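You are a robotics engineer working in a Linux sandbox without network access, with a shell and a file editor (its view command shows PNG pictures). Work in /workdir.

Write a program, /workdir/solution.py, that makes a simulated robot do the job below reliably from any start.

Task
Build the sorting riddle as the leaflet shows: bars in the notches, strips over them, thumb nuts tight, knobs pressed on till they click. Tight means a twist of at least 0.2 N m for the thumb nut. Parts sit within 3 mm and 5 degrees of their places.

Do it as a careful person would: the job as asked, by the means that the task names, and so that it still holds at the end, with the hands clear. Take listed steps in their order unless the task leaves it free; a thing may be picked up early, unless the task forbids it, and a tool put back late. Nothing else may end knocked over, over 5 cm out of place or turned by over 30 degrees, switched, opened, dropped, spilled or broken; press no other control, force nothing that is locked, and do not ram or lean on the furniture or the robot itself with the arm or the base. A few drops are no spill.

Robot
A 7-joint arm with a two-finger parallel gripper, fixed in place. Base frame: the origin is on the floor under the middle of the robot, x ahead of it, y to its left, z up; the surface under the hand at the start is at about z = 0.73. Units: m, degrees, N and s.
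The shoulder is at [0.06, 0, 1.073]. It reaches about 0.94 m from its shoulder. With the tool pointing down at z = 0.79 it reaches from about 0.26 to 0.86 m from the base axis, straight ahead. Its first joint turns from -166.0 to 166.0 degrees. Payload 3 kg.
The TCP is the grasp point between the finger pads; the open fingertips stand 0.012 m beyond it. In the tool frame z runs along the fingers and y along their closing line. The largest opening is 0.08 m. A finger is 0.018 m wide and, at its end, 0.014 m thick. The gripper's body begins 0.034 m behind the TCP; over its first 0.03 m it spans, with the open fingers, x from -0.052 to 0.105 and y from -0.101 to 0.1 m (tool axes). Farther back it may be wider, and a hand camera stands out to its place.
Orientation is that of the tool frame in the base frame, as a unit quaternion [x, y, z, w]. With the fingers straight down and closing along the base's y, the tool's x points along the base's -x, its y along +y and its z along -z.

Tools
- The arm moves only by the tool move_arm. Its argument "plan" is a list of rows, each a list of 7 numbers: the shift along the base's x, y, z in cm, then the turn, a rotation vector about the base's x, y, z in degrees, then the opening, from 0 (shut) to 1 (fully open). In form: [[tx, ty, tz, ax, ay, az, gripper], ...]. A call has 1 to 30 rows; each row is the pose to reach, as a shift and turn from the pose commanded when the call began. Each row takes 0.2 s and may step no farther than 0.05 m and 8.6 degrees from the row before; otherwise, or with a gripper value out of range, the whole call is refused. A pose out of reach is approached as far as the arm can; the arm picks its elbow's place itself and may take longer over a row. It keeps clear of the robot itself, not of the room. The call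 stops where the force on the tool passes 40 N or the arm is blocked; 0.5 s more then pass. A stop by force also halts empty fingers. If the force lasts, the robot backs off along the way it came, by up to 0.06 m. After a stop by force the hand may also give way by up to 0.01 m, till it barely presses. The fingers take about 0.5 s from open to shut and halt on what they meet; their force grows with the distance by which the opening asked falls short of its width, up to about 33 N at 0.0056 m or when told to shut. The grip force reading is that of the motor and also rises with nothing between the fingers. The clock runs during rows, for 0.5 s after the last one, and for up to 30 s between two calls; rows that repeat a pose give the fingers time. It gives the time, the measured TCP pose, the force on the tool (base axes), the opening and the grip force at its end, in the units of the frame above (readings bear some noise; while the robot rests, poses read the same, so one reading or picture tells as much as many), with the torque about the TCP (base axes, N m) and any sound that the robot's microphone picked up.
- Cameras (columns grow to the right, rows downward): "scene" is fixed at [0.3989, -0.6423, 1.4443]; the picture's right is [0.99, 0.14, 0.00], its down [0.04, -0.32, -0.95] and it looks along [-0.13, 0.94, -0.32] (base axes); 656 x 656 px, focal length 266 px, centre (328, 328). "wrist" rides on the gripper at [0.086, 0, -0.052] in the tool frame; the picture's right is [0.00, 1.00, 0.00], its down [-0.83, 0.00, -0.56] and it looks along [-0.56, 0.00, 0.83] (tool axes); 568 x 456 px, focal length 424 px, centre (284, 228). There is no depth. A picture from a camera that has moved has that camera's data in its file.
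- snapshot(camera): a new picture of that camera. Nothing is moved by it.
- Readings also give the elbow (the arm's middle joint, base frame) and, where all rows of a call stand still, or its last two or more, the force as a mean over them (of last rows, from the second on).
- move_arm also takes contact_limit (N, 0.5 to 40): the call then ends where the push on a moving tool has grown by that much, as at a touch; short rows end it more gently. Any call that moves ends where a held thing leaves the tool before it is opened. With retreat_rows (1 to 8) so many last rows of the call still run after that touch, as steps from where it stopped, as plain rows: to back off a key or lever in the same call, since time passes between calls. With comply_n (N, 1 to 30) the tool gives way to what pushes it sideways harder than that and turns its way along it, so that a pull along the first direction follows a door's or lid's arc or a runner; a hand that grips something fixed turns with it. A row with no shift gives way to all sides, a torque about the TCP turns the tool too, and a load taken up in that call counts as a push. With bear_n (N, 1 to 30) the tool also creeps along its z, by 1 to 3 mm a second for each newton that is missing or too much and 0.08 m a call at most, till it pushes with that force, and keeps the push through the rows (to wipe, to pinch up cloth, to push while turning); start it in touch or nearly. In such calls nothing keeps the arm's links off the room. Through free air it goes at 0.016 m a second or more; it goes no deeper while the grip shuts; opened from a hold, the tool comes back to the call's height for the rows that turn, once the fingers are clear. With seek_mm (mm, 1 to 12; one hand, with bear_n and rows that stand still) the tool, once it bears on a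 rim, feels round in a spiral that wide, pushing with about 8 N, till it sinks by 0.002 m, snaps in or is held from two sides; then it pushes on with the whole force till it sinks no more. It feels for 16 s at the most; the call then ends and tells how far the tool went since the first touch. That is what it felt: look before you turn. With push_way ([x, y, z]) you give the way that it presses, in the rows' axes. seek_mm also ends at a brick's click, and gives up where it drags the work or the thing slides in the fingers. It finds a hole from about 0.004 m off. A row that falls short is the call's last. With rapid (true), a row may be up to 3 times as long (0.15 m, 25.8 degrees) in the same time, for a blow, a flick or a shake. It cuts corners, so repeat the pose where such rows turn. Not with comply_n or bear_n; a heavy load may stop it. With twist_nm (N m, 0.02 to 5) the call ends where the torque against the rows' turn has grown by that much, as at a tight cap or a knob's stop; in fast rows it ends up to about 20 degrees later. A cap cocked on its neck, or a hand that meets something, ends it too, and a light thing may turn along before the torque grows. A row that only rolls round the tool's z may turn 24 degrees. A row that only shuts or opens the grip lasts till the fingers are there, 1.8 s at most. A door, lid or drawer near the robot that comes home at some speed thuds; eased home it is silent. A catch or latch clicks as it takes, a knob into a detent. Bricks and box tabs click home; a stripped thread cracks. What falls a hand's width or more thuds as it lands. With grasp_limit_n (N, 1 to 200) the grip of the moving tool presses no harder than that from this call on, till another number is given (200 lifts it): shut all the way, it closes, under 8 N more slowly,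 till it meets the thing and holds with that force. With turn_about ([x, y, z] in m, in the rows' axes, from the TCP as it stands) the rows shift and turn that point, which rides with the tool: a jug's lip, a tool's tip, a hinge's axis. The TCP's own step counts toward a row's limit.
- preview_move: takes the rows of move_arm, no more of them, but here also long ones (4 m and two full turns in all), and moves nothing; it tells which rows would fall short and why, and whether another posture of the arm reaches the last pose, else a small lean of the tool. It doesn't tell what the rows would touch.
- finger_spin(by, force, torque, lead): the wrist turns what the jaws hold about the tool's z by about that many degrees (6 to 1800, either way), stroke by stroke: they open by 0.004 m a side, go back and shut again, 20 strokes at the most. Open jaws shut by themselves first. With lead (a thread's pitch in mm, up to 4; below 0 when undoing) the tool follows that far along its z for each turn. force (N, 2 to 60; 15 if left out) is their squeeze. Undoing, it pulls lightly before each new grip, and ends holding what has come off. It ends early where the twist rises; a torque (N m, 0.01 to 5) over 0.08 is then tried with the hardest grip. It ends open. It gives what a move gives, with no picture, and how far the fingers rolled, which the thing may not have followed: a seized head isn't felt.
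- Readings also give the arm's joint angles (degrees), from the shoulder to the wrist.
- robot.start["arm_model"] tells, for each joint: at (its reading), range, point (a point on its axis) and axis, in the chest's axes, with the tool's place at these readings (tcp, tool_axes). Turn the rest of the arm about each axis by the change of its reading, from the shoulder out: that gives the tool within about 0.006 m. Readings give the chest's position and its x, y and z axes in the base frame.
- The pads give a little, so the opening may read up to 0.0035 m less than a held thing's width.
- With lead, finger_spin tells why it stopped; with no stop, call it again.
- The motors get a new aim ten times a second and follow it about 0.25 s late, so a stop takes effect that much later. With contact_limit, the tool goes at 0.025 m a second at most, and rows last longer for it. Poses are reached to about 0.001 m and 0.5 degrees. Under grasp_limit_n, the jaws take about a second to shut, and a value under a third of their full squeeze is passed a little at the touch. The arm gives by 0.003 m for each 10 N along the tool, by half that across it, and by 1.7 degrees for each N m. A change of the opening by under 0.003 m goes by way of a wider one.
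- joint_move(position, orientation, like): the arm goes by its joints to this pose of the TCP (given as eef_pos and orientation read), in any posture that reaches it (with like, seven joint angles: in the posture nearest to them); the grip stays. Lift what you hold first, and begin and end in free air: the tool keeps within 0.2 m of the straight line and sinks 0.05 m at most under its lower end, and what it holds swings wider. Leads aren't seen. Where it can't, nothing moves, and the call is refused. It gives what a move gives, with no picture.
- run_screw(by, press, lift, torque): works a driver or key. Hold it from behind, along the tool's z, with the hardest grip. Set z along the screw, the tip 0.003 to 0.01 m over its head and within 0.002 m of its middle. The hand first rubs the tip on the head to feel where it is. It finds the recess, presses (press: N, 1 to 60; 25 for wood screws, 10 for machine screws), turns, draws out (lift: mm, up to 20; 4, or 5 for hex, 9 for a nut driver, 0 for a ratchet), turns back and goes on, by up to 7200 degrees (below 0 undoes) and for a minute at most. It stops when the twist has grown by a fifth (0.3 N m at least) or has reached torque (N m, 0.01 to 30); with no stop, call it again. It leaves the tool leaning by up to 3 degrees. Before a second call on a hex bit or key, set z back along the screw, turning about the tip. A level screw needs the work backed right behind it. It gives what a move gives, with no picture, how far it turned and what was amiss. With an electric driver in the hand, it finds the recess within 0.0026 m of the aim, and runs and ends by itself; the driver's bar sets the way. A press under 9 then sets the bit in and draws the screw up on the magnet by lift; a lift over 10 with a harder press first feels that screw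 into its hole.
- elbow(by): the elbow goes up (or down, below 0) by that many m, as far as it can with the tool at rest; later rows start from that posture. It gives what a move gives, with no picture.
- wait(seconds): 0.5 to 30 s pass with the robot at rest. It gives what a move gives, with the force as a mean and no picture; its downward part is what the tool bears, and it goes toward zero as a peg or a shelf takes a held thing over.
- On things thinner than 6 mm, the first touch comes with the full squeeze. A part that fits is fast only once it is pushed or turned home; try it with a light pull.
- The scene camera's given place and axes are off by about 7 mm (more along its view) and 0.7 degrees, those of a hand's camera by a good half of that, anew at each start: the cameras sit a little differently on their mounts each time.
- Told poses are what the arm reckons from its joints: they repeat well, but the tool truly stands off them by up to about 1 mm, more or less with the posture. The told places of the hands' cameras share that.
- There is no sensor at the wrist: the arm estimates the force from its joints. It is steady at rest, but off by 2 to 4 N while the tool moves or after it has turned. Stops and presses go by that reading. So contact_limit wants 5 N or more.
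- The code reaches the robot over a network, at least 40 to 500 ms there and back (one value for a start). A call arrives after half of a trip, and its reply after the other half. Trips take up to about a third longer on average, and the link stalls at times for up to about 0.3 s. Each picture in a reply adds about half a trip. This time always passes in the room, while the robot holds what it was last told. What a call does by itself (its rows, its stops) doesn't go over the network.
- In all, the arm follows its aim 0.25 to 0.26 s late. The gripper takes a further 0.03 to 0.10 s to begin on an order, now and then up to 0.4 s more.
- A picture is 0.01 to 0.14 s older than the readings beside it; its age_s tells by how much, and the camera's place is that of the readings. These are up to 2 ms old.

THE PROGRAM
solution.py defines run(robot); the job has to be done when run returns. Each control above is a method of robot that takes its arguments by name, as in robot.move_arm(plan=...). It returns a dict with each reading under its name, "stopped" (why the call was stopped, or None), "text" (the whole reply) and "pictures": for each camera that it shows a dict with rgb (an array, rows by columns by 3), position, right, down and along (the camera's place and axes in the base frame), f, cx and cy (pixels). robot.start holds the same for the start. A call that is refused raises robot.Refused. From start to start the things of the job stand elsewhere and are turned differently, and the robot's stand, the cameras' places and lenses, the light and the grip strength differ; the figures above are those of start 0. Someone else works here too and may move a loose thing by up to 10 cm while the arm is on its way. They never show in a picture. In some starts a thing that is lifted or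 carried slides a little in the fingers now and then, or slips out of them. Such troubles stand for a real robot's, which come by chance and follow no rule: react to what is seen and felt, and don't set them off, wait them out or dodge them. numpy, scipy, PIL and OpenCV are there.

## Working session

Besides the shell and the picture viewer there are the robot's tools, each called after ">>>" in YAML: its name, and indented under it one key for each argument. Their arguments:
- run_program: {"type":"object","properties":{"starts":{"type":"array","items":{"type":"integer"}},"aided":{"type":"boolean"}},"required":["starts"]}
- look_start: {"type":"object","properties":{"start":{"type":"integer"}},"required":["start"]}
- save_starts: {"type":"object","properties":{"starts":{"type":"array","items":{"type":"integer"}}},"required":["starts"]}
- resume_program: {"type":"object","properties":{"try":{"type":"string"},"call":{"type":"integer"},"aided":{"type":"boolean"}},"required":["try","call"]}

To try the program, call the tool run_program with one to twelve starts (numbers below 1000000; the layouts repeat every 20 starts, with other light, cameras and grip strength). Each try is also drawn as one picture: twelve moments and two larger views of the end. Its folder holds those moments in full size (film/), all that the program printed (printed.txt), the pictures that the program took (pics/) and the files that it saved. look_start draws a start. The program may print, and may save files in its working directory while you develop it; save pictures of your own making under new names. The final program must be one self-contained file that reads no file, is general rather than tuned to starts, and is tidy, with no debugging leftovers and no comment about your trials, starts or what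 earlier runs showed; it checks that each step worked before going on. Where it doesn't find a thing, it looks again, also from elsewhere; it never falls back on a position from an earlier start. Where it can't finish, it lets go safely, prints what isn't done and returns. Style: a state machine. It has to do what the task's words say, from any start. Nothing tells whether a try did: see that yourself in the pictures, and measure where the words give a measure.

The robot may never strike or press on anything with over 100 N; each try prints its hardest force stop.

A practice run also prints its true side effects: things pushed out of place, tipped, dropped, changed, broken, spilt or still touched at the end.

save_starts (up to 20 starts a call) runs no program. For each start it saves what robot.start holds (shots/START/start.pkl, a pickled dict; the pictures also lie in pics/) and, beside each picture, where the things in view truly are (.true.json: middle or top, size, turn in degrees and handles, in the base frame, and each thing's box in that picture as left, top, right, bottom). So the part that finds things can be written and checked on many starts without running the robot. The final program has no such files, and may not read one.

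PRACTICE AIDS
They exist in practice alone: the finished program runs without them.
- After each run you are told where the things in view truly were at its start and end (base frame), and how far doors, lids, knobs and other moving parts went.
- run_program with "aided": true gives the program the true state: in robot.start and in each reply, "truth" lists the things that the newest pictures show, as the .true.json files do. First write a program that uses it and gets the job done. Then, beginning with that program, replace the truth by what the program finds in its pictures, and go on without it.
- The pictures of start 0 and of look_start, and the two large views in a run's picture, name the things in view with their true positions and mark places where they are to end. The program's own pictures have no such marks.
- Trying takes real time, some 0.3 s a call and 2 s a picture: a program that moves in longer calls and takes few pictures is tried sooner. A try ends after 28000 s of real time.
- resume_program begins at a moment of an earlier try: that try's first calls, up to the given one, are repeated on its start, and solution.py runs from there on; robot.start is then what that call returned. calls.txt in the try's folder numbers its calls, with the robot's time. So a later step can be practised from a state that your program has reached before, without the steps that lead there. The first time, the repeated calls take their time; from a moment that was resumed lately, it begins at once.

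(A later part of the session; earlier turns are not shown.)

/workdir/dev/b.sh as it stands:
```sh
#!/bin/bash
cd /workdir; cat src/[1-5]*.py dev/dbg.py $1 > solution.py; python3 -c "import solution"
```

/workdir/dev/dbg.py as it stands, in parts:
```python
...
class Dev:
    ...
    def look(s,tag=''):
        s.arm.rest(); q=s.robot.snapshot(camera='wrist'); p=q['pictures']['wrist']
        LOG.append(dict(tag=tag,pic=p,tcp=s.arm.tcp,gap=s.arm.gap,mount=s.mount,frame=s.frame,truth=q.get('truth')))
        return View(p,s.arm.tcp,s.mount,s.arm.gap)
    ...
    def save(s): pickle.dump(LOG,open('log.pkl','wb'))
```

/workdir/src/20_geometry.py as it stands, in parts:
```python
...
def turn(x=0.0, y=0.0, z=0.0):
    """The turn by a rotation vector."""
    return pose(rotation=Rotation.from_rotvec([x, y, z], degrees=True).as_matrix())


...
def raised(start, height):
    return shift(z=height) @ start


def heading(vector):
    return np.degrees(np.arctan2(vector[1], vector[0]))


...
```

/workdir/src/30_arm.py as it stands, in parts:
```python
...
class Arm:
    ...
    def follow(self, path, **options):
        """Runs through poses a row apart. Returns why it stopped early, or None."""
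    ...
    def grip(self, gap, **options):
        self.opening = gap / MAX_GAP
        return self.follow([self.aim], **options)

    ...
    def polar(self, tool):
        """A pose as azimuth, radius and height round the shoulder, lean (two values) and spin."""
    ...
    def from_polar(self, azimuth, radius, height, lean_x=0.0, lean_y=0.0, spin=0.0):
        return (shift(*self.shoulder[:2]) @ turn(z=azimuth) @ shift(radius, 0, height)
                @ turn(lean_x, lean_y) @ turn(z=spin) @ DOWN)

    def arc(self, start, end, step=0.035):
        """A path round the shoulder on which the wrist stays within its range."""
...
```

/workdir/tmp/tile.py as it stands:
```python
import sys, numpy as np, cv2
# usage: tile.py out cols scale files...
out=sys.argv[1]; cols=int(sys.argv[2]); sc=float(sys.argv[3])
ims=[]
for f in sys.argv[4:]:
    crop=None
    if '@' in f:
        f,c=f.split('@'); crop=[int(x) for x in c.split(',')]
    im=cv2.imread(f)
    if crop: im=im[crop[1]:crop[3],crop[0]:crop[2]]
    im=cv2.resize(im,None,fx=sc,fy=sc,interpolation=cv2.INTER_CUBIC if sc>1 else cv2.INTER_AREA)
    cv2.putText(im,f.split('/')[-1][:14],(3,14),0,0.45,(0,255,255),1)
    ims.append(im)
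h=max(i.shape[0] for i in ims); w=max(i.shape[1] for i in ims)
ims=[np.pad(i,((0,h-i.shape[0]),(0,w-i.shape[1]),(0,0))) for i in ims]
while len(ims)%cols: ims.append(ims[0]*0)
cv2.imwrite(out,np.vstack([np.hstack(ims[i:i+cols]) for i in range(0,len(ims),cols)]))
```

```bash
cd /workdir; cat > dev/e9.py <<'EOF'
def run(robot):
    d=Dev(robot); a=d.arm; t0=time.time(); a.opening=0
    def near(name,x,y):
        T=[t for t in robot.snapshot(camera='wrist')['truth'] if t['name']==name]
        if not T: return None
        t=min(T,key=lambda t:np.hypot(t['centre'][0]-x,t['centre'][1]-y)); return t['centre'][2],t['yaw']
    def stroke(angle,drop,**k):
        n=int(abs(angle)/22.5+.99); s=a.aim
        return a.follow([raised(s,-drop*i/n)@turn(z=angle*i/n) for i in range(1,n+1)],**k)
    def rep(tag):
        snd=[l for l in a.reply['text'].split('\n') if 'heard' in l]
        print(tag,a.reply['wrist_torque'][2],'gap',a.gap,'yaw %.0f'%heading(a.tcp[:3,0]),near('thumb nut',.534,-.02),snd,a.reply['stopped'] or '')
    rep('start')
    for i in range(12):
        stroke(5,0); rep('s%d'%i)
    a.ROWS_PER_CALL=7
    for i in range(2):
        a.grip(.034); stroke(-150,0); a.grip(0); rep('regrip'); stroke(150,0); rep('fast')
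    a.grip(.034); stroke(-150,0); a.grip(0); rep('regrip')
    for i in range(14):
        stroke(-6,0); rep('undo%d'%i)
    print(a.reply['text'])
EOF
dev/b.sh dev/e9.py; wc -l runs/014_start1/calls.txt; tail -2 runs/014_start1/calls.txt
python3 - <<'EOF'
import pickle,numpy as np
for s in list(range(20))+[22,27,31]:
    d=pickle.load(open(f'/workdir/shots/{s}/start.pkl','rb')); p=np.array(d['eef_pos'])
    print(s,p,d['orientation'],'az %.0f r %.2f'%(np.degrees(np.arctan2(p[1],p[0]-.06)),np.hypot(p[0]-.06,p[1])),d['joint angles'],d['chest position'],d['pictures']['wrist']['f'])
print(d['arm_model'])
EOF
```

```text
435 runs/014_start1/calls.txt
434 464.9 s wait
435 465.0 s snapshot
0 [0.3486 0.4378 1.0411] [0.0, 1.0, 0.0, 0.0] az 57 r 0.52 [56.4, -2.1, 0.2, 125.6, 0.0, 56.5, 56.6] [0.0, -0.0001, 1.0729] 424.3
1 [0.4846 0.0179 0.9946] [0.0, 1.0, 0.0, -0.001] az 2 r 0.42 [2.1, -15.0, 0.3, 147.4, 0.1, 47.7, 2.3] [-0.0001, 0.0, 1.073] 424.3
2 [0.1477 0.3551 1.0619] [0.0, 1.0, 0.0, 0.0] az 76 r 0.37 [74.9, -32.0, 1.2, 151.3, 0.7, 60.7, 75.5] [-0.0001, 0.0, 1.073] 424.3
3 [0.1791 0.3473 1.0712] [-0.001, 1.0, 0.001, 0.001] az 71 r 0.37 [70.7, -32.3, 0.3, 150.1, 0.1, 62.2, 70.9] [-0.0, 0.0001, 1.073] 424.3
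4 [0.1414 0.3771 1.0829] [0.0, 1.0, 0.001, 0.0] az 78 r 0.39 [77.4, -29.2, 0.4, 146.0, 0.2, 63.2, 77.7] [-0.0, -0.0001, 1.0731] 424.3
5 [0.1346 0.5069 0.9976] [0.0, 1.0, 0.001, 0.0] az 82 r 0.51 [80.8, -0.8, 0.8, 131.2, 0.0, 49.5, 81.5] [0.0001, 0.0, 1.0733] 424.3
6 [0.1333 0.4865 1.0373] [-0.001, 1.0, 0.0, 0.0] az 81 r 0.49 [77.6, -7.2, 3.8, 132.2, 0.6, 55.0, 80.9] [0.0, -0.0, 1.0729] 424.3
7 [0.4755 0.0972 1.0301] [0.001, 1.0, 0.0, 0.0] az 13 r 0.43 [12.2, -18.0, 0.9, 144.5, 0.4, 53.5, 12.9] [0.0002, 0.0001, 1.073] 424.3
8 [0.3234 0.4574 1.0751] [0.001, 1.0, 0.0, 0.0] az 60 r 0.53 [58.8, -3.5, 1.2, 122.1, 0.1, 61.4, 60.1] [0.0, 0.0001, 1.0728] 424.3
9 [0.5207 0.1758 1.0006] [0.0, 1.0, 0.0, 0.0] az 21 r 0.49 [20.0, -4.2, 0.9, 134.6, 0.1, 49.5, 20.8] [-0.0001, -0.0001, 1.0729] 424.3
10 [0.5124 0.2022 1.0269] [0.0, 1.0, 0.0, 0.0] az 24 r 0.50 [23.8, -5.9, 0.3, 132.3, 0.1, 53.5, 24.0] [-0.0001, -0.0, 1.0731] 424.3
11 [0.1728 0.5123 0.9933] [0.0, 1.0, 0.0, 0.0] az 78 r 0.52 [76.6, 1.5, 1.0, 129.0, 0.0, 49.5, 77.6] [-0.0, -0.0001, 1.0729] 424.3
12 [0.1993 0.422  1.0032] [0.0, 1.0, 0.0, 0.0] az 72 r 0.44 [70.9, -12.5, 0.8, 143.4, 0.2, 49.1, 71.5] [-0.0, -0.0001, 1.073] 424.3
13 [ 0.4528 -0.1924  1.0287] [0.0, 1.0, 0.001, -0.001] az -26 r 0.44 [6.5, -18.6, -31.7, 142.4, -11.8, 54.4, -16.9] [0.0, 0.0, 1.0729] 424.3
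14 [0.2321 0.4338 1.0139] [0.0, 1.0, 0.0, 0.0] az 68 r 0.47 [67.5, -9.7, 0.9, 138.6, 0.2, 51.0, 68.2] [0.0003, -0.0001, 1.073] 424.3
15 [0.523  0.0725 1.0308] [0.0, 1.0, 0.0, 0.0] az 9 r 0.47 [8.1, -10.7, 0.8, 137.0, 0.2, 53.7, 8.7] [-0.0001, 0.0, 1.073] 424.3
16 [0.1127 0.47   1.0222] [0.0, 1.0, 0.0, 0.0] az 84 r 0.47 [75.9, -9.4, 7.6, 136.9, 1.5, 52.4, 82.4] [0.0002, 0.0, 1.073] 424.3
17 [ 0.3543 -0.236   1.0587] [0.0, 1.0, 0.0, 0.0] az -39 r 0.38 [-20.4, -30.8, -17.3, 149.6, -10.1, 60.4, -30.4] [0.0002, 0.0, 1.0731] 424.3
18 [0.3807 0.3015 1.0046] [0.0, 1.0, 0.001, 0.001] az 43 r 0.44 [42.2, -13.4, 1.0, 144.1, 0.3, 49.2, 43.0] [0.0001, 0.0, 1.073] 424.3
19 [0.4476 0.0764 1.0643] [-0.001, 1.0, 0.0, 0.0] az 11 r 0.40 [9.9, -26.4, 1.2, 146.5, 0.6, 59.9, 10.6] [-0.0001, 0.0001, 1.073] 424.3
22 [0.1635 0.4127 1.077 ] [0.002, 1.0, 0.0, 0.0] az 76 r 0.43 [74.6, -21.4, 1.2, 140.3, 0.5, 61.1, 75.7] [-0.0, 0.0001, 1.0731] 424.3
27 [0.3783 0.1211 1.0269] [-0.001, 1.0, 0.0, 0.001] az 21 r 0.34 [20.4, -34.7, 0.5, 158.6, 0.2, 56.0, 20.6] [0.0001, -0.0001, 1.073] 424.3
31 [0.0942 0.5382 1.0858] [-0.001, 1.0, -0.001, 0.0] az 86 r 0.54 [78.4, -2.0, 7.9, 118.7, 0.3, 63.4, 86.0] [-0.0001, 0.0001, 1.0729] 424.3
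{'at': [78.35, -2.03, 7.89, 118.7, 0.31, 63.38, 86.05], 'range': [[-164.0, 164.0], [-99.0, 99.0], [-164.0, 164.0], [6.0, 174.0], [-164.0, 164.0], [-33.0, 179.0], [-209.0, 119.0]], 'point': [[0.06, 0.0, 0.0], [0.06, 0.0, 0.0], [0.0577, -0.011, 0.3158], [0.0631, 0.0713, 0.3187], [0.0885, 0.4506, 0.2199], [0.0885, 0.4506, 0.2199], [0.0945, 0.5383, 0.1128]], 'axis': [[0.0, 0.0, 1.0], [-0.9794, 0.2019, 0.0], [-0.0072, -0.0347, 0.9994], [-0.9978, 0.0655, -0.0049], [0.0607, 0.8914, -0.4492], [-0.9977, 0.068, 0.0], [-0.0001, -0.0013, -1.0]], 'slides': [False, False, False, False, False, False, False], 'tcp': [0.0945, 0.5381, 0.0128], 'tool_axes': [[-1.0, -0.001, 0.0001], [-0.001, 1.0, -0.0013], [-0.0001, -0.0013, -1.0]]}
```

>>> resume_program:
  try: "014_start1"
  call: 435
  aided: true

```text
start 1: the program ran to its end; ended at 507 s after 69 calls; force stops 0; side effects: riddle nut4 is still touched; picture: runs/015_start1/film.png
truly, at the start (base frame, m): aluminium bar middle [0.501, 0.175, 0.753], turned 0.0 degrees; aluminium bar middle [0.534, 0.178, 0.753], turned 0.0 degrees; aluminium bar middle [0.568, 0.182, 0.753], turned 0.0 degrees; aluminium bar middle [0.602, 0.185, 0.753], turned 0.0 degrees; aluminium bar middle [0.636, 0.189, 0.753], turned 0.0 degrees; aluminium bar middle [0.67, 0.192, 0.753], turned 0.0 degrees; aluminium bar middle [0.704, 0.196, 0.753], turned 0.0 degrees; clamp strip middle [0.405, -0.078, 0.735], turned 69.0 degrees; clamp strip middle [0.489, -0.528, 0.735], turned 38.0 degrees; thumb nut middle [0.768, -0.271, 0.737], turned 20.0 degrees; thumb nut middle [0.789, -0.331, 0.737], turned 106.0 degrees; thumb nut middle [0.479, -0.246, 0.737], turned 22.0 degrees; thumb nut middle [0.453, -0.412, 0.737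], turned 3.0 degrees; red knob middle [0.742, -0.431, 0.747], turned -162.0 degrees; red knob middle [0.567, -0.289, 0.747], turned -118.0 degrees; riddle frame middle [0.618, -0.12, 0.757], turned -90.0 degrees
truly, at the end (base frame, m): aluminium bar middle [0.558, -0.12, 0.761], turned 0.0 degrees; aluminium bar middle [0.578, -0.119, 0.76], turned 0.0 degrees; aluminium bar middle [0.598, -0.119, 0.76], turned 0.0 degrees; aluminium bar middle [0.618, -0.119, 0.761], turned 0.0 degrees; aluminium bar middle [0.638, -0.119, 0.76], turned 0.0 degrees; aluminium bar middle [0.659, -0.119, 0.761], turned 0.0 degrees; aluminium bar middle [0.679, -0.119, 0.76], turned -146.0 degrees; clamp strip middle [0.618, -0.02, 0.771], turned -180.0 degrees; clamp strip middle [0.619, -0.219, 0.771], turned 0.0 degrees; thumb nut middle [0.768, -0.271, 0.737], turned 20.0 degrees; thumb nut middle [0.789, -0.331, 0.737], turned 106.0 degrees; thumb nut middle [0.479, -0.246, 0.737], turned 22.0 degrees; thumb nut middle [0.533, -0.02, 0.783], turned 54.0 degrees; red knob middle [0.742, -0.431, 0.747], turned -162.0 degrees; red knob middle [0.567, -0.289, 0.747], turned -118.0 degrees; riddle frame middle [0.619, -0.12, 0.757], turned -90.0 degrees
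start 0.01 gap 0.0262 yaw 115 (0.783, 63.0) [] 
s0 0.02 gap 0.0255 yaw 110 (0.783, 63.0) [] 
s1 0.41 gap 0.0255 yaw 106 (0.783, 61.0) [] 
s2 0.42 gap 0.0255 yaw 101 (0.783, 57.0) [] 
s3 0.49 gap 0.0258 yaw 96 (0.783, 53.0) [] 
s4 0.35 gap 0.0266 yaw 90 (0.783, 53.0) [] 
s5 0.56 gap 0.027 yaw 85 (0.783, 53.0) [] 
s6 0.27 gap 0.0274 yaw 80 (0.783, 53.0) [] 
s7 0.23 gap 0.0274 yaw 75 (0.783, 52.0) [] 
s8 0.13 gap 0.0274 yaw 70 (0.783, 52.0) [] 
s9 0.17 gap 0.027 yaw 65 (0.783, 52.0) [] 
s10 0.16 gap 0.0262 yaw 60 (0.783, 52.0) [] 
s11 -0.26 gap 0.0258 yaw 55 (0.783, 52.0) [] 
regrip 0.19 gap 0.0274 yaw -155 (0.783, 53.0) [] 
fast -0.12 gap 0.0262 yaw 55 (0.783, 50.0) [] 
regrip 0.16 gap 0.0274 yaw -155 (0.783, 51.0) [] 
fast 0.07 gap 0.0262 yaw 54 (0.783, 50.0) [] 
regrip 0.16 gap 0.0274 yaw -155 (0.783, 50.0) [] 
undo0 -0.13 gap 0.0274 yaw -150 (0.783, 51.0) [] 
undo1 0.05 gap 0.027 yaw -143 (0.783, 51.0) [] 
undo2 -0.06 gap 0.0266 yaw -138 (0.783, 51.0) [] 
undo3 0.04 gap 0.0255 yaw -131 (0.783, 51.0) [] 
undo4 -0.31 gap 0.0255 yaw -126 (0.783, 52.0) [] 
undo5 -0.18 gap 0.0262 yaw -120 (0.783, 53.0) [] 
undo6 -0.13 gap 0.027 yaw -114 (0.783, 53.0) [] 
undo7 -0.1 gap 0.0274 yaw -108 (0.783, 53.0) [] 
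undo8 0.12 gap 0.0274 yaw -101 (0.783, 53.0) [] 
undo9 0.07 gap 0.027 yaw -96 (0.783, 53.0) [] 
undo10 0.06 gap 0.0266 yaw -89 (0.783, 53.0) [] 
undo11 0.11 gap 0.0255 yaw -83 (0.783, 53.0) [] 
undo12 -0.44 gap 0.0258 yaw -78 (0.783, 54.0) [] 
undo13 -0.35 gap 0.0266 yaw -72 (0.783, 54.0) [] 
clock: 507.2
eef_pos: [0.5327, -0.0204, 0.7917]
orientation: [0.809, -0.587, -0.001, 0.003]
ft_force: [-2.7, -1.4, -0.5]
wrist_torque: [-0.16, 0.02, -0.35]
finger_gap: 0.0266
grip_force: 26.1
joint angles: [-13.7, 21.2, 9.4, 141.0, -11.6, 18.7, -102.0]
elbow: [0.2479, -0.032, 1.3379]
joints allow a turn about the tool's z of: [270.0, -140.0]
chest position: [-0.0002, 0.0, 1.073]
chest axes: [[1.0, 0.0, 0.0001], [0.0, 1.0, 0.0], [-0.0001, 0.0, 1.0]]
```

```bash
cd /workdir; cat > dev/e10.py <<'EOF'
def run(robot):
    d=Dev(robot); a=d.arm; t0=time.time()
    az=np.arange(-55,96,25.)
    if a.polar(a.aim)[0]>20: az=az[::-1]
    for z in az:
        r=a.follow(a.arc(a.aim,a.from_polar(z,.5,1.18,lean_y=20),step=.04))
        if r: print(r)
        d.look('sweep')
    print(a.reply['clock'],time.time()-t0,a.reply['joint angles'])
    d.save()
EOF
dev/b.sh dev/e10.py
```

```text
(no output)
```

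>>> run_program:
  starts: [0,1,2,3,4,5,6,7,8,9]
  aided: true

```text
start 0: the program ran to its end; ended at 23 s after 21 calls; force stops 0; side effects: none; picture: runs/016_start0/film.png
truly, at the start (base frame, m): aluminium bar middle [0.214, 0.517, 0.753], turned 45.0 degrees; aluminium bar middle [0.247, 0.527, 0.753], turned 45.0 degrees; aluminium bar middle [0.279, 0.536, 0.753], turned 45.0 degrees; aluminium bar middle [0.312, 0.545, 0.753], turned 45.0 degrees; aluminium bar middle [0.345, 0.555, 0.753], turned 45.0 degrees; aluminium bar middle [0.377, 0.564, 0.753], turned 45.0 degrees; aluminium bar middle [0.41, 0.573, 0.753], turned 45.0 degrees; clamp strip middle [0.797, 0.008, 0.735], turned 125.0 degrees; clamp strip middle [0.533, 0.135, 0.735], turned 48.0 degrees; thumb nut middle [0.772, 0.248, 0.737], turned -27.0 degrees; thumb nut middle [0.855, 0.142, 0.737], turned 79.0 degrees; thumb nut middle [0.884, 0.186, 0.737], turned 155.0 degrees; thumb nut middle [0.559, 0.041, 0.737], turned -70.0 degrees; red knob middle [0.691, 0.21, 0.747], turned -76.0 degrees; red knob middle [0.74, 0.319, 0.747], turned -119.0 degrees; bar rest middle [0.312, 0.545, 0.741], turned -74.0 degrees
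truly, at the end (base frame, m): clamp strip middle [0.797, 0.008, 0.735], turned 125.0 degrees; clamp strip middle [0.533, 0.135, 0.735], turned 48.0 degrees; thumb nut middle [0.772, 0.248, 0.737], turned -27.0 degrees; thumb nut middle [0.855, 0.142, 0.737], turned 79.0 degrees; thumb nut middle [0.884, 0.186, 0.737], turned 155.0 degrees; thumb nut middle [0.559, 0.041, 0.737], turned -70.0 degrees; red knob middle [0.691, 0.21, 0.747], turned -76.0 degrees; red knob middle [0.74, 0.319, 0.747], turned -119.0 degrees
23.2 15.26593804359436 [-11.0, 3.4, -45.3, 96.8, 1.9, 100.8, -1.9]

start 1: the program ran to its end; ended at 26 s after 21 calls; force stops 0; side effects: none; picture: runs/016_start1/film.png
truly, at the start (base frame, m): aluminium bar middle [0.501, 0.175, 0.753], turned 0.0 degrees; aluminium bar middle [0.534, 0.178, 0.753], turned 0.0 degrees; aluminium bar middle [0.568, 0.182, 0.753], turned 0.0 degrees; aluminium bar middle [0.602, 0.185, 0.753], turned 0.0 degrees; aluminium bar middle [0.636, 0.189, 0.753], turned 0.0 degrees; aluminium bar middle [0.67, 0.192, 0.753], turned 0.0 degrees; aluminium bar middle [0.704, 0.196, 0.753], turned 0.0 degrees; clamp strip middle [0.405, -0.078, 0.735], turned 69.0 degrees; clamp strip middle [0.489, -0.528, 0.735], turned 38.0 degrees; thumb nut middle [0.768, -0.271, 0.737], turned 20.0 degrees; thumb nut middle [0.789, -0.331, 0.737], turned 106.0 degrees; thumb nut middle [0.479, -0.246, 0.737], turned 22.0 degrees; thumb nut middle [0.453, -0.412, 0.737], turned 3.0 degrees; red knob middle [0.742, -0.431, 0.747], turned -162.0 degrees; red knob middle [0.567, -0.289, 0.747], turned -118.0 degrees; riddle frame middle [0.618, -0.12, 0.757], turned -90.0 degrees
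truly, at the end (base frame, m): aluminium bar middle [0.501, 0.175, 0.753], turned 0.0 degrees; aluminium bar middle [0.534, 0.178, 0.753], turned 0.0 degrees; aluminium bar middle [0.568, 0.182, 0.753], turned 0.0 degrees; aluminium bar middle [0.602, 0.185, 0.753], turned 0.0 degrees; aluminium bar middle [0.636, 0.189, 0.753], turned 0.0 degrees; aluminium bar middle [0.67, 0.192, 0.753], turned 0.0 degrees; aluminium bar middle [0.704, 0.196, 0.753], turned 0.0 degrees; clamp strip middle [0.405, -0.078, 0.735], turned 69.0 degrees; clamp strip middle [0.489, -0.528, 0.735], turned 38.0 degrees; thumb nut middle [0.768, -0.271, 0.737], turned 20.0 degrees; thumb nut middle [0.789, -0.331, 0.737], turned 106.0 degrees; thumb nut middle [0.479, -0.246, 0.737], turned 22.0 degrees; thumb nut middle [0.453, -0.412, 0.737], turned 3.0 degrees; red knob middle [0.742, -0.431, 0.747], turned -162.0 degrees; red knob middle [0.567, -0.289, 0.747], turned -118.0 degrees
26.0 12.14175271987915 [50.0, 3.5, 46.5, 96.9, -1.9, 100.7, 2.1]

start 2: the program ran to its end; ended at 22 s after 21 calls; force stops 0; side effects: none; picture: runs/016_start2/film.png
truly, at the start (base frame, m): aluminium bar middle [0.288, 0.496, 0.753], turned 0.0 degrees; aluminium bar middle [0.318, 0.512, 0.753], turned 0.0 degrees; aluminium bar middle [0.348, 0.528, 0.753], turned 0.0 degrees; aluminium bar middle [0.378, 0.544, 0.753], turned 0.0 degrees; aluminium bar middle [0.408, 0.56, 0.753], turned 0.0 degrees; aluminium bar middle [0.438, 0.576, 0.753], turned 0.0 degrees; aluminium bar middle [0.468, 0.592, 0.753], turned 0.0 degrees; clamp strip middle [0.807, -0.035, 0.735], turned -154.0 degrees; clamp strip middle [0.707, 0.197, 0.735], turned 41.0 degrees; thumb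 nut middle [0.469, 0.225, 0.737], turned 27.0 degrees; thumb nut middle [0.545, 0.032, 0.737], turned -14.0 degrees; thumb nut middle [0.507, 0.18, 0.737], turned -126.0 degrees; thumb nut middle [0.716, 0.04, 0.737], turned 83.0 degrees; red knob middle [0.895, 0.296, 0.747], turned 79.0 degrees; red knob middle [0.785, 0.153, 0.747], turned 116.0 degrees; bar rest middle [0.378, 0.544, 0.741], turned -62.0 degrees
truly, at the end (base frame, m): 
22.1 15.393840789794922 [6.3, 5.4, -64.2, 96.8, 3.8, 100.9, -3.8]

start 3: the program ran to its end; ended at 28 s after 21 calls; force stops 0; side effects: none; picture: runs/016_start3/film.png
truly, at the start (base frame, m): aluminium bar middle [0.208, 0.482, 0.753], turned 0.0 degrees; aluminium bar middle [0.216, 0.515, 0.753], turned 0.0 degrees; aluminium bar middle [0.225, 0.548, 0.753], turned 0.0 degrees; aluminium bar middle [0.234, 0.58, 0.753], turned 0.0 degrees; aluminium bar middle [0.242, 0.613, 0.753], turned 0.0 degrees; aluminium bar middle [0.251, 0.646, 0.753], turned 0.0 degrees; aluminium bar middle [0.26, 0.679, 0.753], turned 0.0 degrees; clamp strip middle [0.588, 0.324, 0.735], turned 43.0 degrees; clamp strip middle [0.712, 0.202, 0.735], turned -49.0 degrees; thumb nut middle [0.707, 0.297, 0.737], turned 61.0 degrees; thumb nut middle [0.732, 0.432, 0.737], turned -147.0 degrees; thumb nut middle [0.68, 0.445, 0.737], turned 151.0 degrees; thumb nut middle [0.498, 0.099, 0.737], turned -147.0 degrees; red knob middle [0.646, 0.509, 0.747], turned 75.0 degrees; red knob middle [0.46, 0.184, 0.747], turned 66.0 degrees; bar rest middle [0.234, 0.58, 0.741], turned -15.0 degrees
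truly, at the end (base frame, m): aluminium bar middle [0.208, 0.482, 0.753], turned 0.0 degrees; aluminium bar middle [0.216, 0.515, 0.753], turned 0.0 degrees; aluminium bar middle [0.225, 0.548, 0.753], turned 0.0 degrees; aluminium bar middle [0.234, 0.58, 0.753], turned 0.0 degrees; aluminium bar middle [0.242, 0.613, 0.753], turned 0.0 degrees; aluminium bar middle [0.251, 0.646, 0.753], turned 0.0 degrees; aluminium bar middle [0.26, 0.679, 0.753], turned 0.0 degrees; clamp strip middle [0.588, 0.324, 0.735], turned 43.0 degrees; clamp strip middle [0.712, 0.202, 0.735], turned -49.0 degrees; thumb nut middle [0.707, 0.297, 0.737], turned 61.0 degrees; thumb nut middle [0.732, 0.432, 0.737], turned -147.0 degrees; thumb nut middle [0.68, 0.445, 0.737], turned 151.0 degrees; thumb nut middle [0.498, 0.099, 0.737], turned -147.0 degrees; red knob middle [0.646, 0.509, 0.747], turned 75.0 degrees; red knob middle [0.46, 0.184, 0.747], turned 66.0 degrees
27.7 13.082005262374878 [4.8, 4.4, -61.9, 97.1, 2.9, 100.6, -2.5]

start 4: the program ran to its end; ended at 26 s after 21 calls; force stops 0; side effects: none; picture: runs/016_start4/film.png
truly, at the start (base frame, m): aluminium bar middle [0.196, 0.61, 0.753], turned 0.0 degrees; aluminium bar middle [0.213, 0.639, 0.753], turned 0.0 degrees; aluminium bar middle [0.231, 0.668, 0.753], turned 0.0 degrees; aluminium bar middle [0.248, 0.697, 0.753], turned 0.0 degrees; aluminium bar middle [0.266, 0.726, 0.753], turned 0.0 degrees; aluminium bar middle [0.283, 0.755, 0.753], turned 0.0 degrees; aluminium bar middle [0.301, 0.785, 0.753], turned 0.0 degrees; clamp strip middle [0.329, 0.404, 0.735], turned 148.0 degrees; clamp strip middle [0.469, 0.222, 0.735], turned -82.0 degrees; thumb nut middle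 [0.773, 0.318, 0.737], turned -53.0 degrees; thumb nut middle [0.58, 0.367, 0.737], turned -152.0 degrees; thumb nut middle [0.631, 0.399, 0.737], turned -169.0 degrees; thumb nut middle [0.523, 0.31, 0.737], turned 23.0 degrees; red knob middle [0.673, 0.47, 0.747], turned 122.0 degrees; red knob middle [0.658, 0.309, 0.747], turned 10.0 degrees
truly, at the end (base frame, m): aluminium bar middle [0.196, 0.61, 0.753], turned 0.0 degrees; aluminium bar middle [0.213, 0.639, 0.753], turned 0.0 degrees; aluminium bar middle [0.231, 0.668, 0.753], turned 0.0 degrees; aluminium bar middle [0.248, 0.697, 0.753], turned 0.0 degrees; aluminium bar middle [0.266, 0.726, 0.753], turned 0.0 degrees; aluminium bar middle [0.283, 0.755, 0.753], turned 0.0 degrees; aluminium bar middle [0.301, 0.785, 0.753], turned 0.0 degrees; clamp strip middle [0.329, 0.404, 0.735], turned 148.0 degrees; clamp strip middle [0.469, 0.222, 0.735], turned -82.0 degrees; thumb nut middle [0.773, 0.318, 0.737], turned -53.0 degrees; thumb nut middle [0.58, 0.367, 0.737], turned -152.0 degrees; thumb nut middle [0.631, 0.399, 0.737], turned -169.0 degrees; thumb nut middle [0.523, 0.31, 0.737], turned 23.0 degrees; red knob middle [0.673, 0.47, 0.747], turned 122.0 degrees; red knob middle [0.658, 0.309, 0.747], turned 10.0 degrees
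25.9 11.982855558395386 [6.2, 5.1, -63.8, 96.9, 3.3, 100.7, -3.3]

start 5: the program ran to its end; ended at 22 s after 21 calls; force stops 0; side effects: none; picture: runs/016_start5/film.png
truly, at the start (base frame, m): aluminium bar middle [0.136, 0.688, 0.753], turned 0.0 degrees; aluminium bar middle [0.163, 0.709, 0.753], turned 0.0 degrees; aluminium bar middle [0.189, 0.73, 0.753], turned 0.0 degrees; aluminium bar middle [0.216, 0.751, 0.753], turned 0.0 degrees; aluminium bar middle [0.242, 0.773, 0.753], turned 0.0 degrees; aluminium bar middle [0.269, 0.794, 0.753], turned 0.0 degrees; aluminium bar middle [0.296, 0.815, 0.753], turned 0.0 degrees; clamp strip middle [0.178, 0.462, 0.735], turned 106.0 degrees; clamp strip middle [0.532, 0.183, 0.735], turned 137.0 degrees; thumb nut middle [0.352, 0.314, 0.737], turned -55.0 degrees; thumb nut middle [0.794, 0.339, 0.737], turned 131.0 degrees; thumb nut middle [0.577, 0.565, 0.737], turned -19.0 degrees; thumb nut middle [0.65, 0.49, 0.737], turned -127.0 degrees; red knob middle [0.609, 0.45, 0.747], turned 111.0 degrees; red knob middle [0.328, 0.434, 0.747], turned -102.0 degrees; riddle frame middle [0.38, 0.564, 0.757], turned -45.0 degrees
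truly, at the end (base frame, m): clamp strip middle [0.532, 0.183, 0.735], turned 137.0 degrees; thumb nut middle [0.794, 0.339, 0.737], turned 131.0 degrees
22.3 10.853522300720215 [3.5, 5.4, -61.1, 96.5, 3.6, 101.1, -3.0]

start 6: the program ran to its end; ended at 30 s after 21 calls; force stops 0; side effects: none; picture: runs/016_start6/film.png
truly, at the start (base frame, m): aluminium bar middle [0.163, 0.608, 0.753], turned 0.0 degrees; aluminium bar middle [0.194, 0.623, 0.753], turned 0.0 degrees; aluminium bar middle [0.224, 0.637, 0.753], turned 0.0 degrees; aluminium bar middle [0.255, 0.652, 0.753], turned 0.0 degrees; aluminium bar middle [0.286, 0.667, 0.753], turned 0.0 degrees; aluminium bar middle [0.316, 0.682, 0.753], turned 0.0 degrees; aluminium bar middle [0.347, 0.696, 0.753], turned 0.0 degrees; clamp strip middle [0.578, 0.266, 0.735], turned 36.0 degrees; clamp strip middle [0.606, 0.162, 0.735], turned -134.0 degrees; thumb nut middle [0.695, 0.408, 0.737], turned 159.0 degrees; thumb nut middle [0.404, 0.366, 0.737], turned -21.0 degrees; thumb nut middle [0.743, 0.235, 0.737], turned -41.0 degrees; thumb nut middle [0.76, 0.289, 0.737], turned 51.0 degrees; red knob middle [0.613, 0.609, 0.747], turned 102.0 degrees; red knob middle [0.823, 0.413, 0.747], turned -106.0 degrees; bar rest middle [0.255, 0.652, 0.741], turned -64.0 degrees
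truly, at the end (base frame, m): aluminium bar middle [0.163, 0.608, 0.753], turned 0.0 degrees; aluminium bar middle [0.194, 0.623, 0.753], turned 0.0 degrees; aluminium bar middle [0.224, 0.637, 0.753], turned 0.0 degrees; aluminium bar middle [0.255, 0.652, 0.753], turned 0.0 degrees; aluminium bar middle [0.286, 0.667, 0.753], turned 0.0 degrees; aluminium bar middle [0.316, 0.682, 0.753], turned 0.0 degrees; aluminium bar middle [0.347, 0.696, 0.753], turned 0.0 degrees; clamp strip middle [0.578, 0.266, 0.735], turned 36.0 degrees; clamp strip middle [0.606, 0.162, 0.735], turned -134.0 degrees; thumb nut middle [0.695, 0.408, 0.737], turned 159.0 degrees; thumb nut middle [0.404, 0.366, 0.737], turned -21.0 degrees; thumb nut middle [0.743, 0.235, 0.737], turned -41.0 degrees; thumb nut middle [0.76, 0.289, 0.737], turned 51.0 degrees; red knob middle [0.613, 0.609, 0.747], turned 102.0 degrees; red knob middle [0.823, 0.413, 0.747], turned -106.0 degrees
28.9 17.546182870864868 [-3.9, 3.9, -52.8, 96.9, 2.4, 100.7, -2.2]

start 7: the program ran to its end; ended at 22 s after 21 calls; force stops 0; side effects: none; picture: runs/016_start7/film.png
truly, at the start (base frame, m): aluminium bar middle [0.241, 0.576, 0.753], turned 0.0 degrees; aluminium bar middle [0.275, 0.583, 0.753], turned 0.0 degrees; aluminium bar middle [0.308, 0.589, 0.753], turned 0.0 degrees; aluminium bar middle [0.341, 0.596, 0.753], turned 0.0 degrees; aluminium bar middle [0.374, 0.603, 0.753], turned 0.0 degrees; aluminium bar middle [0.408, 0.61, 0.753], turned 0.0 degrees; aluminium bar middle [0.441, 0.617, 0.753], turned 0.0 degrees; clamp strip middle [0.66, 0.26, 0.735], turned 43.0 degrees; clamp strip middle [0.749, 0.256, 0.735], turned 43.0 degrees; thumb nut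 middle [0.442, 0.259, 0.737], turned -100.0 degrees; thumb nut middle [0.925, 0.15, 0.737], turned 68.0 degrees; thumb nut middle [0.549, 0.051, 0.737], turned 21.0 degrees; thumb nut middle [0.774, 0.192, 0.737], turned 48.0 degrees; red knob middle [0.875, 0.25, 0.747], turned -150.0 degrees; red knob middle [0.664, 0.111, 0.747], turned 80.0 degrees; riddle frame middle [0.557, 0.388, 0.757], turned -45.0 degrees
truly, at the end (base frame, m): aluminium bar middle [0.241, 0.576, 0.753], turned 0.0 degrees; aluminium bar middle [0.275, 0.583, 0.753], turned 0.0 degrees; aluminium bar middle [0.308, 0.589, 0.753], turned 0.0 degrees; aluminium bar middle [0.341, 0.596, 0.753], turned 0.0 degrees; aluminium bar middle [0.374, 0.603, 0.753], turned 0.0 degrees; aluminium bar middle [0.408, 0.61, 0.753], turned 0.0 degrees; aluminium bar middle [0.441, 0.617, 0.753], turned 0.0 degrees; clamp strip middle [0.66, 0.26, 0.735], turned 43.0 degrees; clamp strip middle [0.749, 0.256, 0.735], turned 43.0 degrees; thumb nut middle [0.442, 0.259, 0.737], turned -100.0 degrees; thumb nut middle [0.925, 0.15, 0.737], turned 68.0 degrees; thumb nut middle [0.549, 0.051, 0.737], turned 21.0 degrees; thumb nut middle [0.774, 0.192, 0.737], turned 48.0 degrees; red knob middle [0.875, 0.25, 0.747], turned -150.0 degrees; red knob middle [0.664, 0.111, 0.747], turned 80.0 degrees
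22.3 10.824510097503662 [53.3, 3.3, 42.9, 96.9, -1.7, 100.8, 1.6]

start 8: the program ran to its end; ended at 22 s after 21 calls; force stops 0; side effects: none; picture: runs/016_start8/film.png
truly, at the start (base frame, m): aluminium bar middle [0.334, 0.422, 0.753], turned 0.0 degrees; aluminium bar middle [0.357, 0.447, 0.753], turned 0.0 degrees; aluminium bar middle [0.381, 0.471, 0.753], turned 0.0 degrees; aluminium bar middle [0.404, 0.496, 0.753], turned 0.0 degrees; aluminium bar middle [0.428, 0.52, 0.753], turned 0.0 degrees; aluminium bar middle [0.451, 0.545, 0.753], turned 0.0 degrees; aluminium bar middle [0.475, 0.57, 0.753], turned 0.0 degrees; clamp strip middle [0.576, 0.014, 0.735], turned 162.0 degrees; clamp strip middle [0.834, -0.026, 0.735], turned -148.0 degrees; thumb nut middle [0.606, 0.153, 0.737], turned 45.0 degrees; thumb nut middle [0.724, 0.218, 0.737], turned -107.0 degrees; thumb nut middle [0.85, 0.269, 0.737], turned -130.0 degrees; thumb nut middle [0.788, 0.115, 0.737], turned -172.0 degrees; red knob middle [0.83, 0.353, 0.747], turned 162.0 degrees; red knob middle [0.814, 0.241, 0.747], turned -49.0 degrees; bar rest middle [0.404, 0.496, 0.741], turned -44.0 degrees
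truly, at the end (base frame, m): aluminium bar middle [0.334, 0.422, 0.753], turned 0.0 degrees; aluminium bar middle [0.357, 0.447, 0.753], turned 0.0 degrees; aluminium bar middle [0.381, 0.471, 0.753], turned 0.0 degrees; aluminium bar middle [0.404, 0.496, 0.753], turned 0.0 degrees; aluminium bar middle [0.428, 0.52, 0.753], turned 0.0 degrees; aluminium bar middle [0.451, 0.545, 0.753], turned 0.0 degrees; aluminium bar middle [0.475, 0.57, 0.753], turned 0.0 degrees; clamp strip middle [0.576, 0.014, 0.735], turned 162.0 degrees; clamp strip middle [0.834, -0.026, 0.735], turned -148.0 degrees; thumb nut middle [0.606, 0.153, 0.737], turned 45.0 degrees; thumb nut middle [0.724, 0.218, 0.737], turned -107.0 degrees; thumb nut middle [0.85, 0.269, 0.737], turned -130.0 degrees; thumb nut middle [0.788, 0.115, 0.737], turned -172.0 degrees; red knob middle [0.83, 0.353, 0.747], turned 162.0 degrees; red knob middle [0.814, 0.241, 0.747], turned -49.0 degrees
21.9 14.81228232383728 [-10.4, 3.7, -46.1, 96.7, 2.0, 101.0, -2.0]

start 9: the program ran to its end; ended at 25 s after 21 calls; force stops 0; side effects: none; picture: runs/016_start9/film.png
truly, at the start (base frame, m): aluminium bar middle [0.234, 0.566, 0.753], turned 0.0 degrees; aluminium bar middle [0.243, 0.599, 0.753], turned 0.0 degrees; aluminium bar middle [0.252, 0.632, 0.753], turned 0.0 degrees; aluminium bar middle [0.262, 0.664, 0.753], turned 0.0 degrees; aluminium bar middle [0.271, 0.697, 0.753], turned 0.0 degrees; aluminium bar middle [0.28, 0.73, 0.753], turned 0.0 degrees; aluminium bar middle [0.29, 0.763, 0.753], turned 0.0 degrees; clamp strip middle [0.557, 0.315, 0.735], turned -131.0 degrees; clamp strip middle [0.752, 0.061, 0.735], turned -143.0 degrees; thumb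 nut middle [0.436, 0.188, 0.737], turned 166.0 degrees; thumb nut middle [0.708, 0.346, 0.737], turned -62.0 degrees; thumb nut middle [0.683, 0.435, 0.737], turned 136.0 degrees; thumb nut middle [0.656, 0.473, 0.737], turned -119.0 degrees; red knob middle [0.704, 0.177, 0.747], turned -82.0 degrees; red knob middle [0.735, 0.274, 0.747], turned 93.0 degrees; riddle frame middle [0.486, 0.458, 0.757], turned -45.0 degrees
truly, at the end (base frame, m): aluminium bar middle [0.234, 0.566, 0.753], turned 0.0 degrees; aluminium bar middle [0.243, 0.599, 0.753], turned 0.0 degrees; aluminium bar middle [0.252, 0.632, 0.753], turned 0.0 degrees; aluminium bar middle [0.262, 0.664, 0.753], turned 0.0 degrees; aluminium bar middle [0.271, 0.697, 0.753], turned 0.0 degrees; aluminium bar middle [0.28, 0.73, 0.753], turned 0.0 degrees; aluminium bar middle [0.29, 0.763, 0.753], turned 0.0 degrees; clamp strip middle [0.557, 0.315, 0.735], turned -131.0 degrees; clamp strip middle [0.752, 0.061, 0.735], turned -143.0 degrees; thumb nut middle [0.436, 0.188, 0.737], turned 166.0 degrees; thumb nut middle [0.708, 0.346, 0.737], turned -62.0 degrees; thumb nut middle [0.683, 0.435, 0.737], turned 136.0 degrees; thumb nut middle [0.656, 0.473, 0.737], turned -119.0 degrees; red knob middle [0.704, 0.177, 0.747], turned -82.0 degrees; red knob middle [0.735, 0.274, 0.747], turned 93.0 degrees
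24.9 11.794272184371948 [-23.0, 2.9, -32.9, 96.8, 1.1, 100.8, -1.2]
```

```bash
cd /workdir; ls runs
```

```text
002_start1
003_start1
004_start1
006_start1
007_start1
008_start1
009_start1
010_start1
011_start1
012_start1
013_start1
014_start1
015_start1
016_start0
016_start1
016_start2
016_start3
016_start4
016_start5
016_start6
016_start7
016_start8
016_start9
```

```bash
cd /workdir; python3 tmp/tile.py tmp/a.png 4 0.8 runs/016_start5/pics/0{03,06,09,12}_wrist.png runs/016_start3/pics/0{03,06,09,12}_wrist.png runs/016_start9/pics/0{21,18,15,12}_wrist.png; ls runs/016_start5/pics
```

```text
000_scene.json
000_scene.png
000_wrist.json
000_wrist.png
003_wrist.json
003_wrist.png
007_wrist.json
007_wrist.png
010_wrist.json
010_wrist.png
014_wrist.json
014_wrist.png
017_wrist.json
017_wrist.png
021_wrist.json
021_wrist.png
024_wrist.json
024_wrist.png[ WARN:0@0.018] global loadsave.cpp:275 findDecoder imread_('runs/016_start5/pics/006_wrist.png'): can't open/read file: check file path/integrity
Traceback (most recent call last):
  File "/workdir/tmp/tile.py", line 11, in <module>
    im=cv2.resize(im,None,fx=sc,fy=sc,interpolation=cv2.INTER_CUBIC if sc>1 else cv2.INTER_AREA)
cv2.error: OpenCV(4.12.0) /io/opencv/modules/imgproc/src/resize.cpp:4208: error: (-215:Assertion failed) !ssize.empty() in function 'resize'
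```

View /workdir/tmp/a.png

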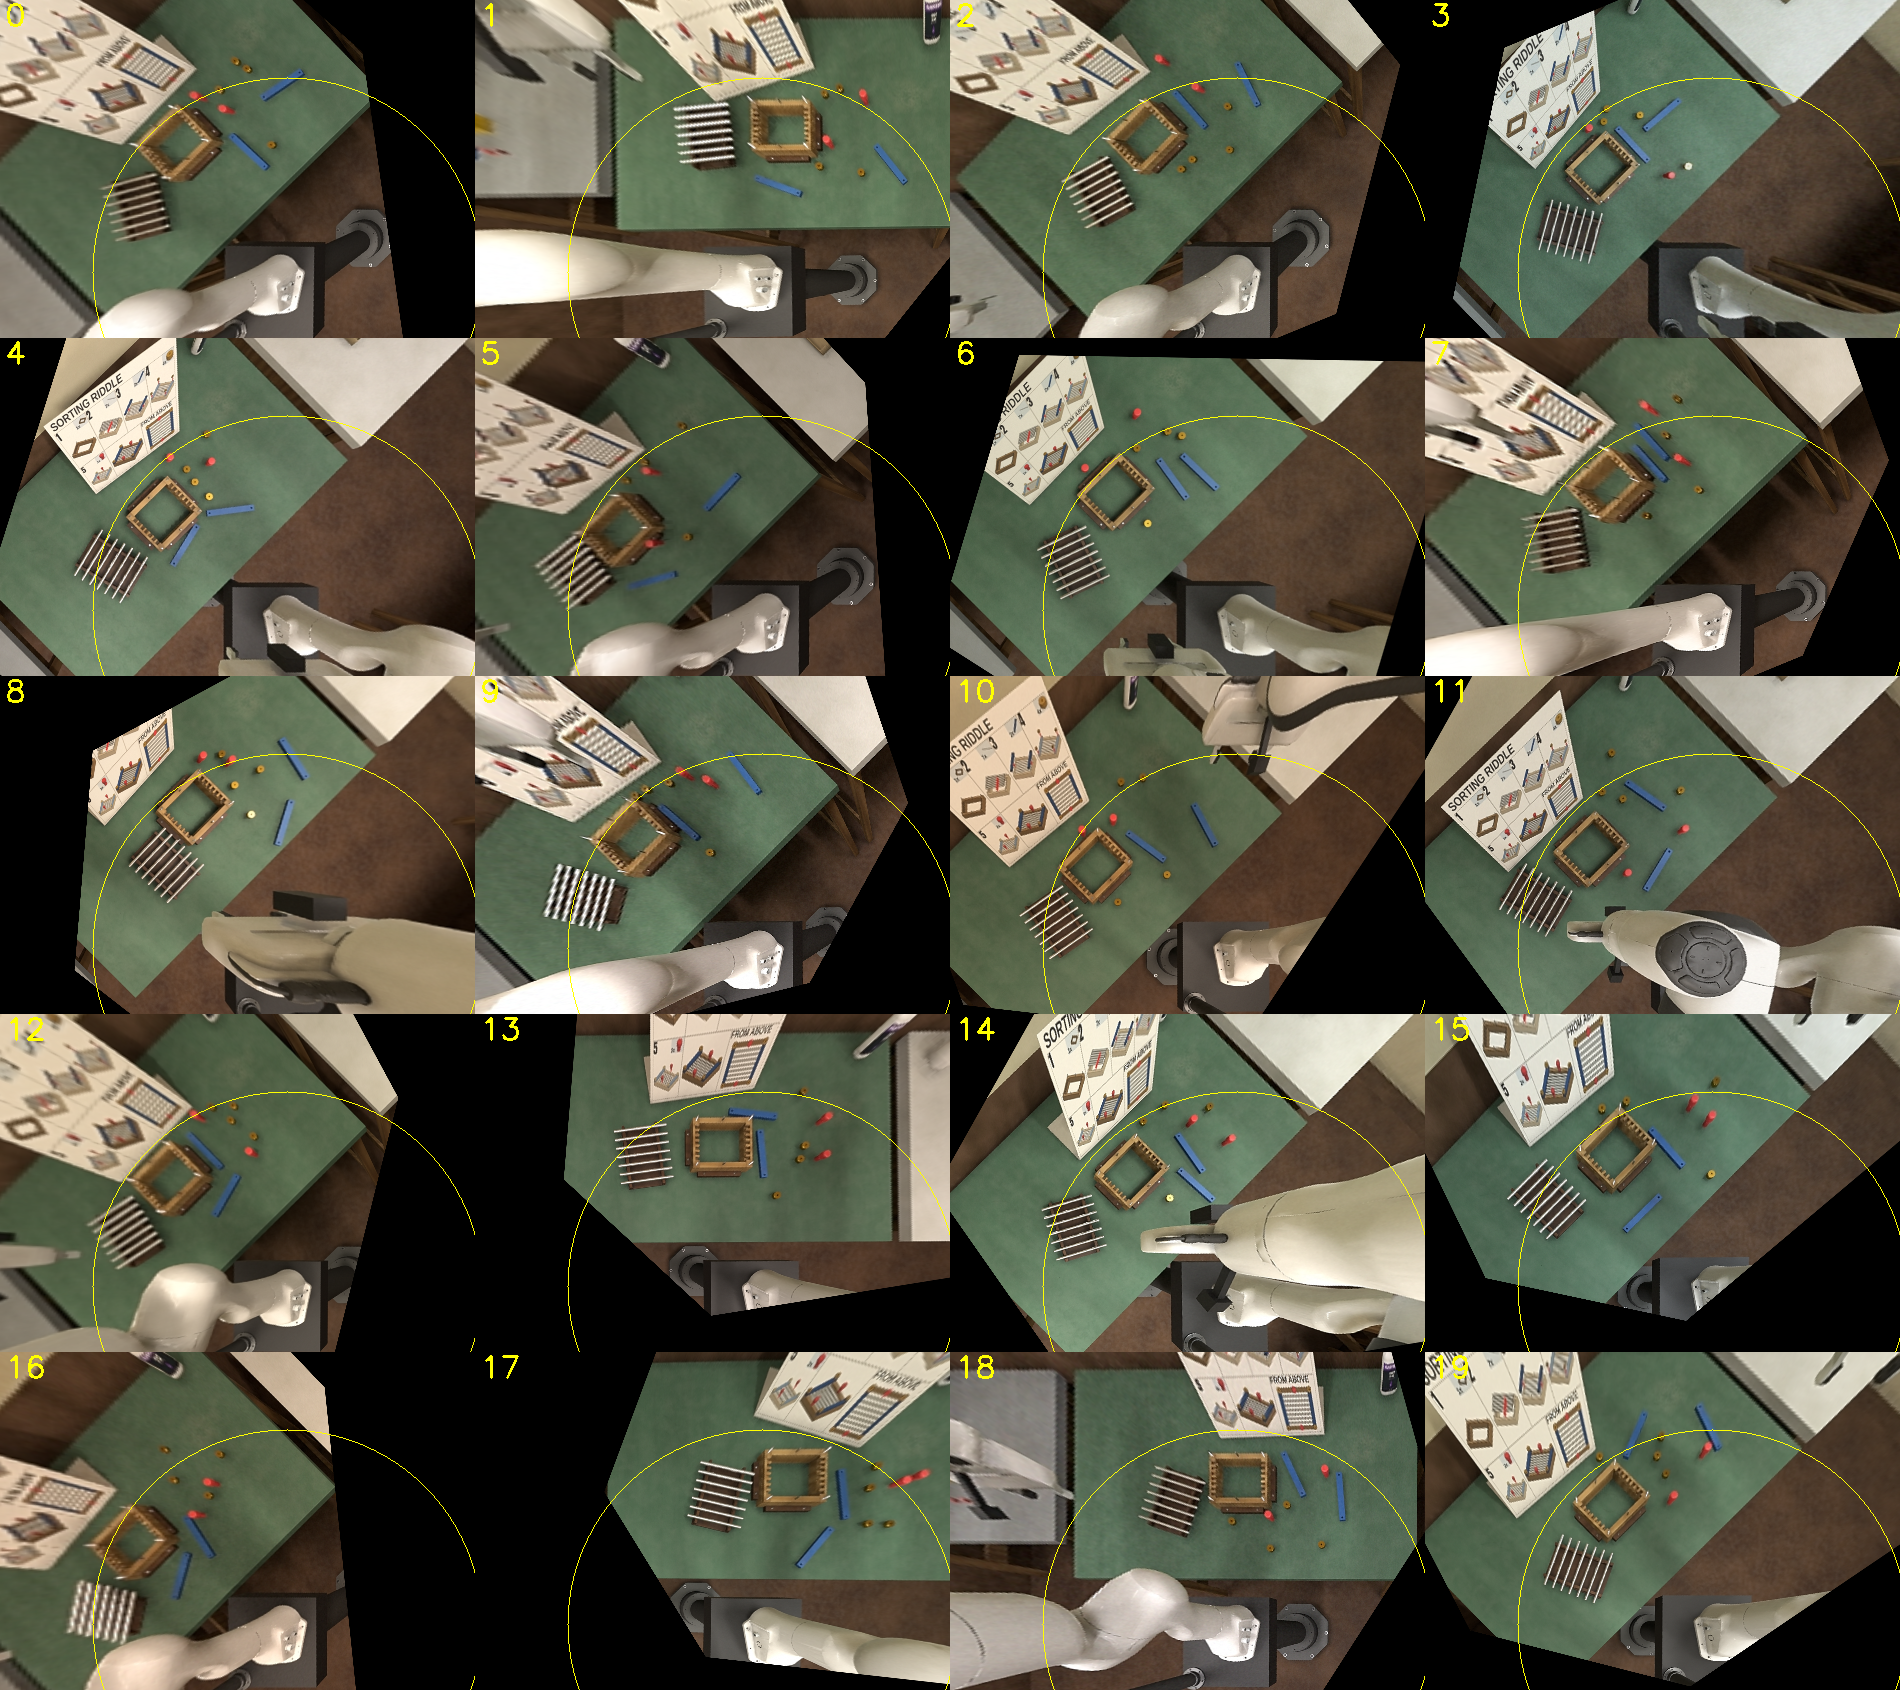

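```bash
cd /workdir; python3 tmp/tile.py tmp/b.png 4 0.8 $(ls runs/016_start5/pics/*wrist.png | sed -n 2,5p) $(ls runs/016_start3/pics/*wrist.png | sed -n 2,5p) $(ls runs/016_start9/pics/*wrist.png | sed -n 5,8p)
```

```text
(no output)
```

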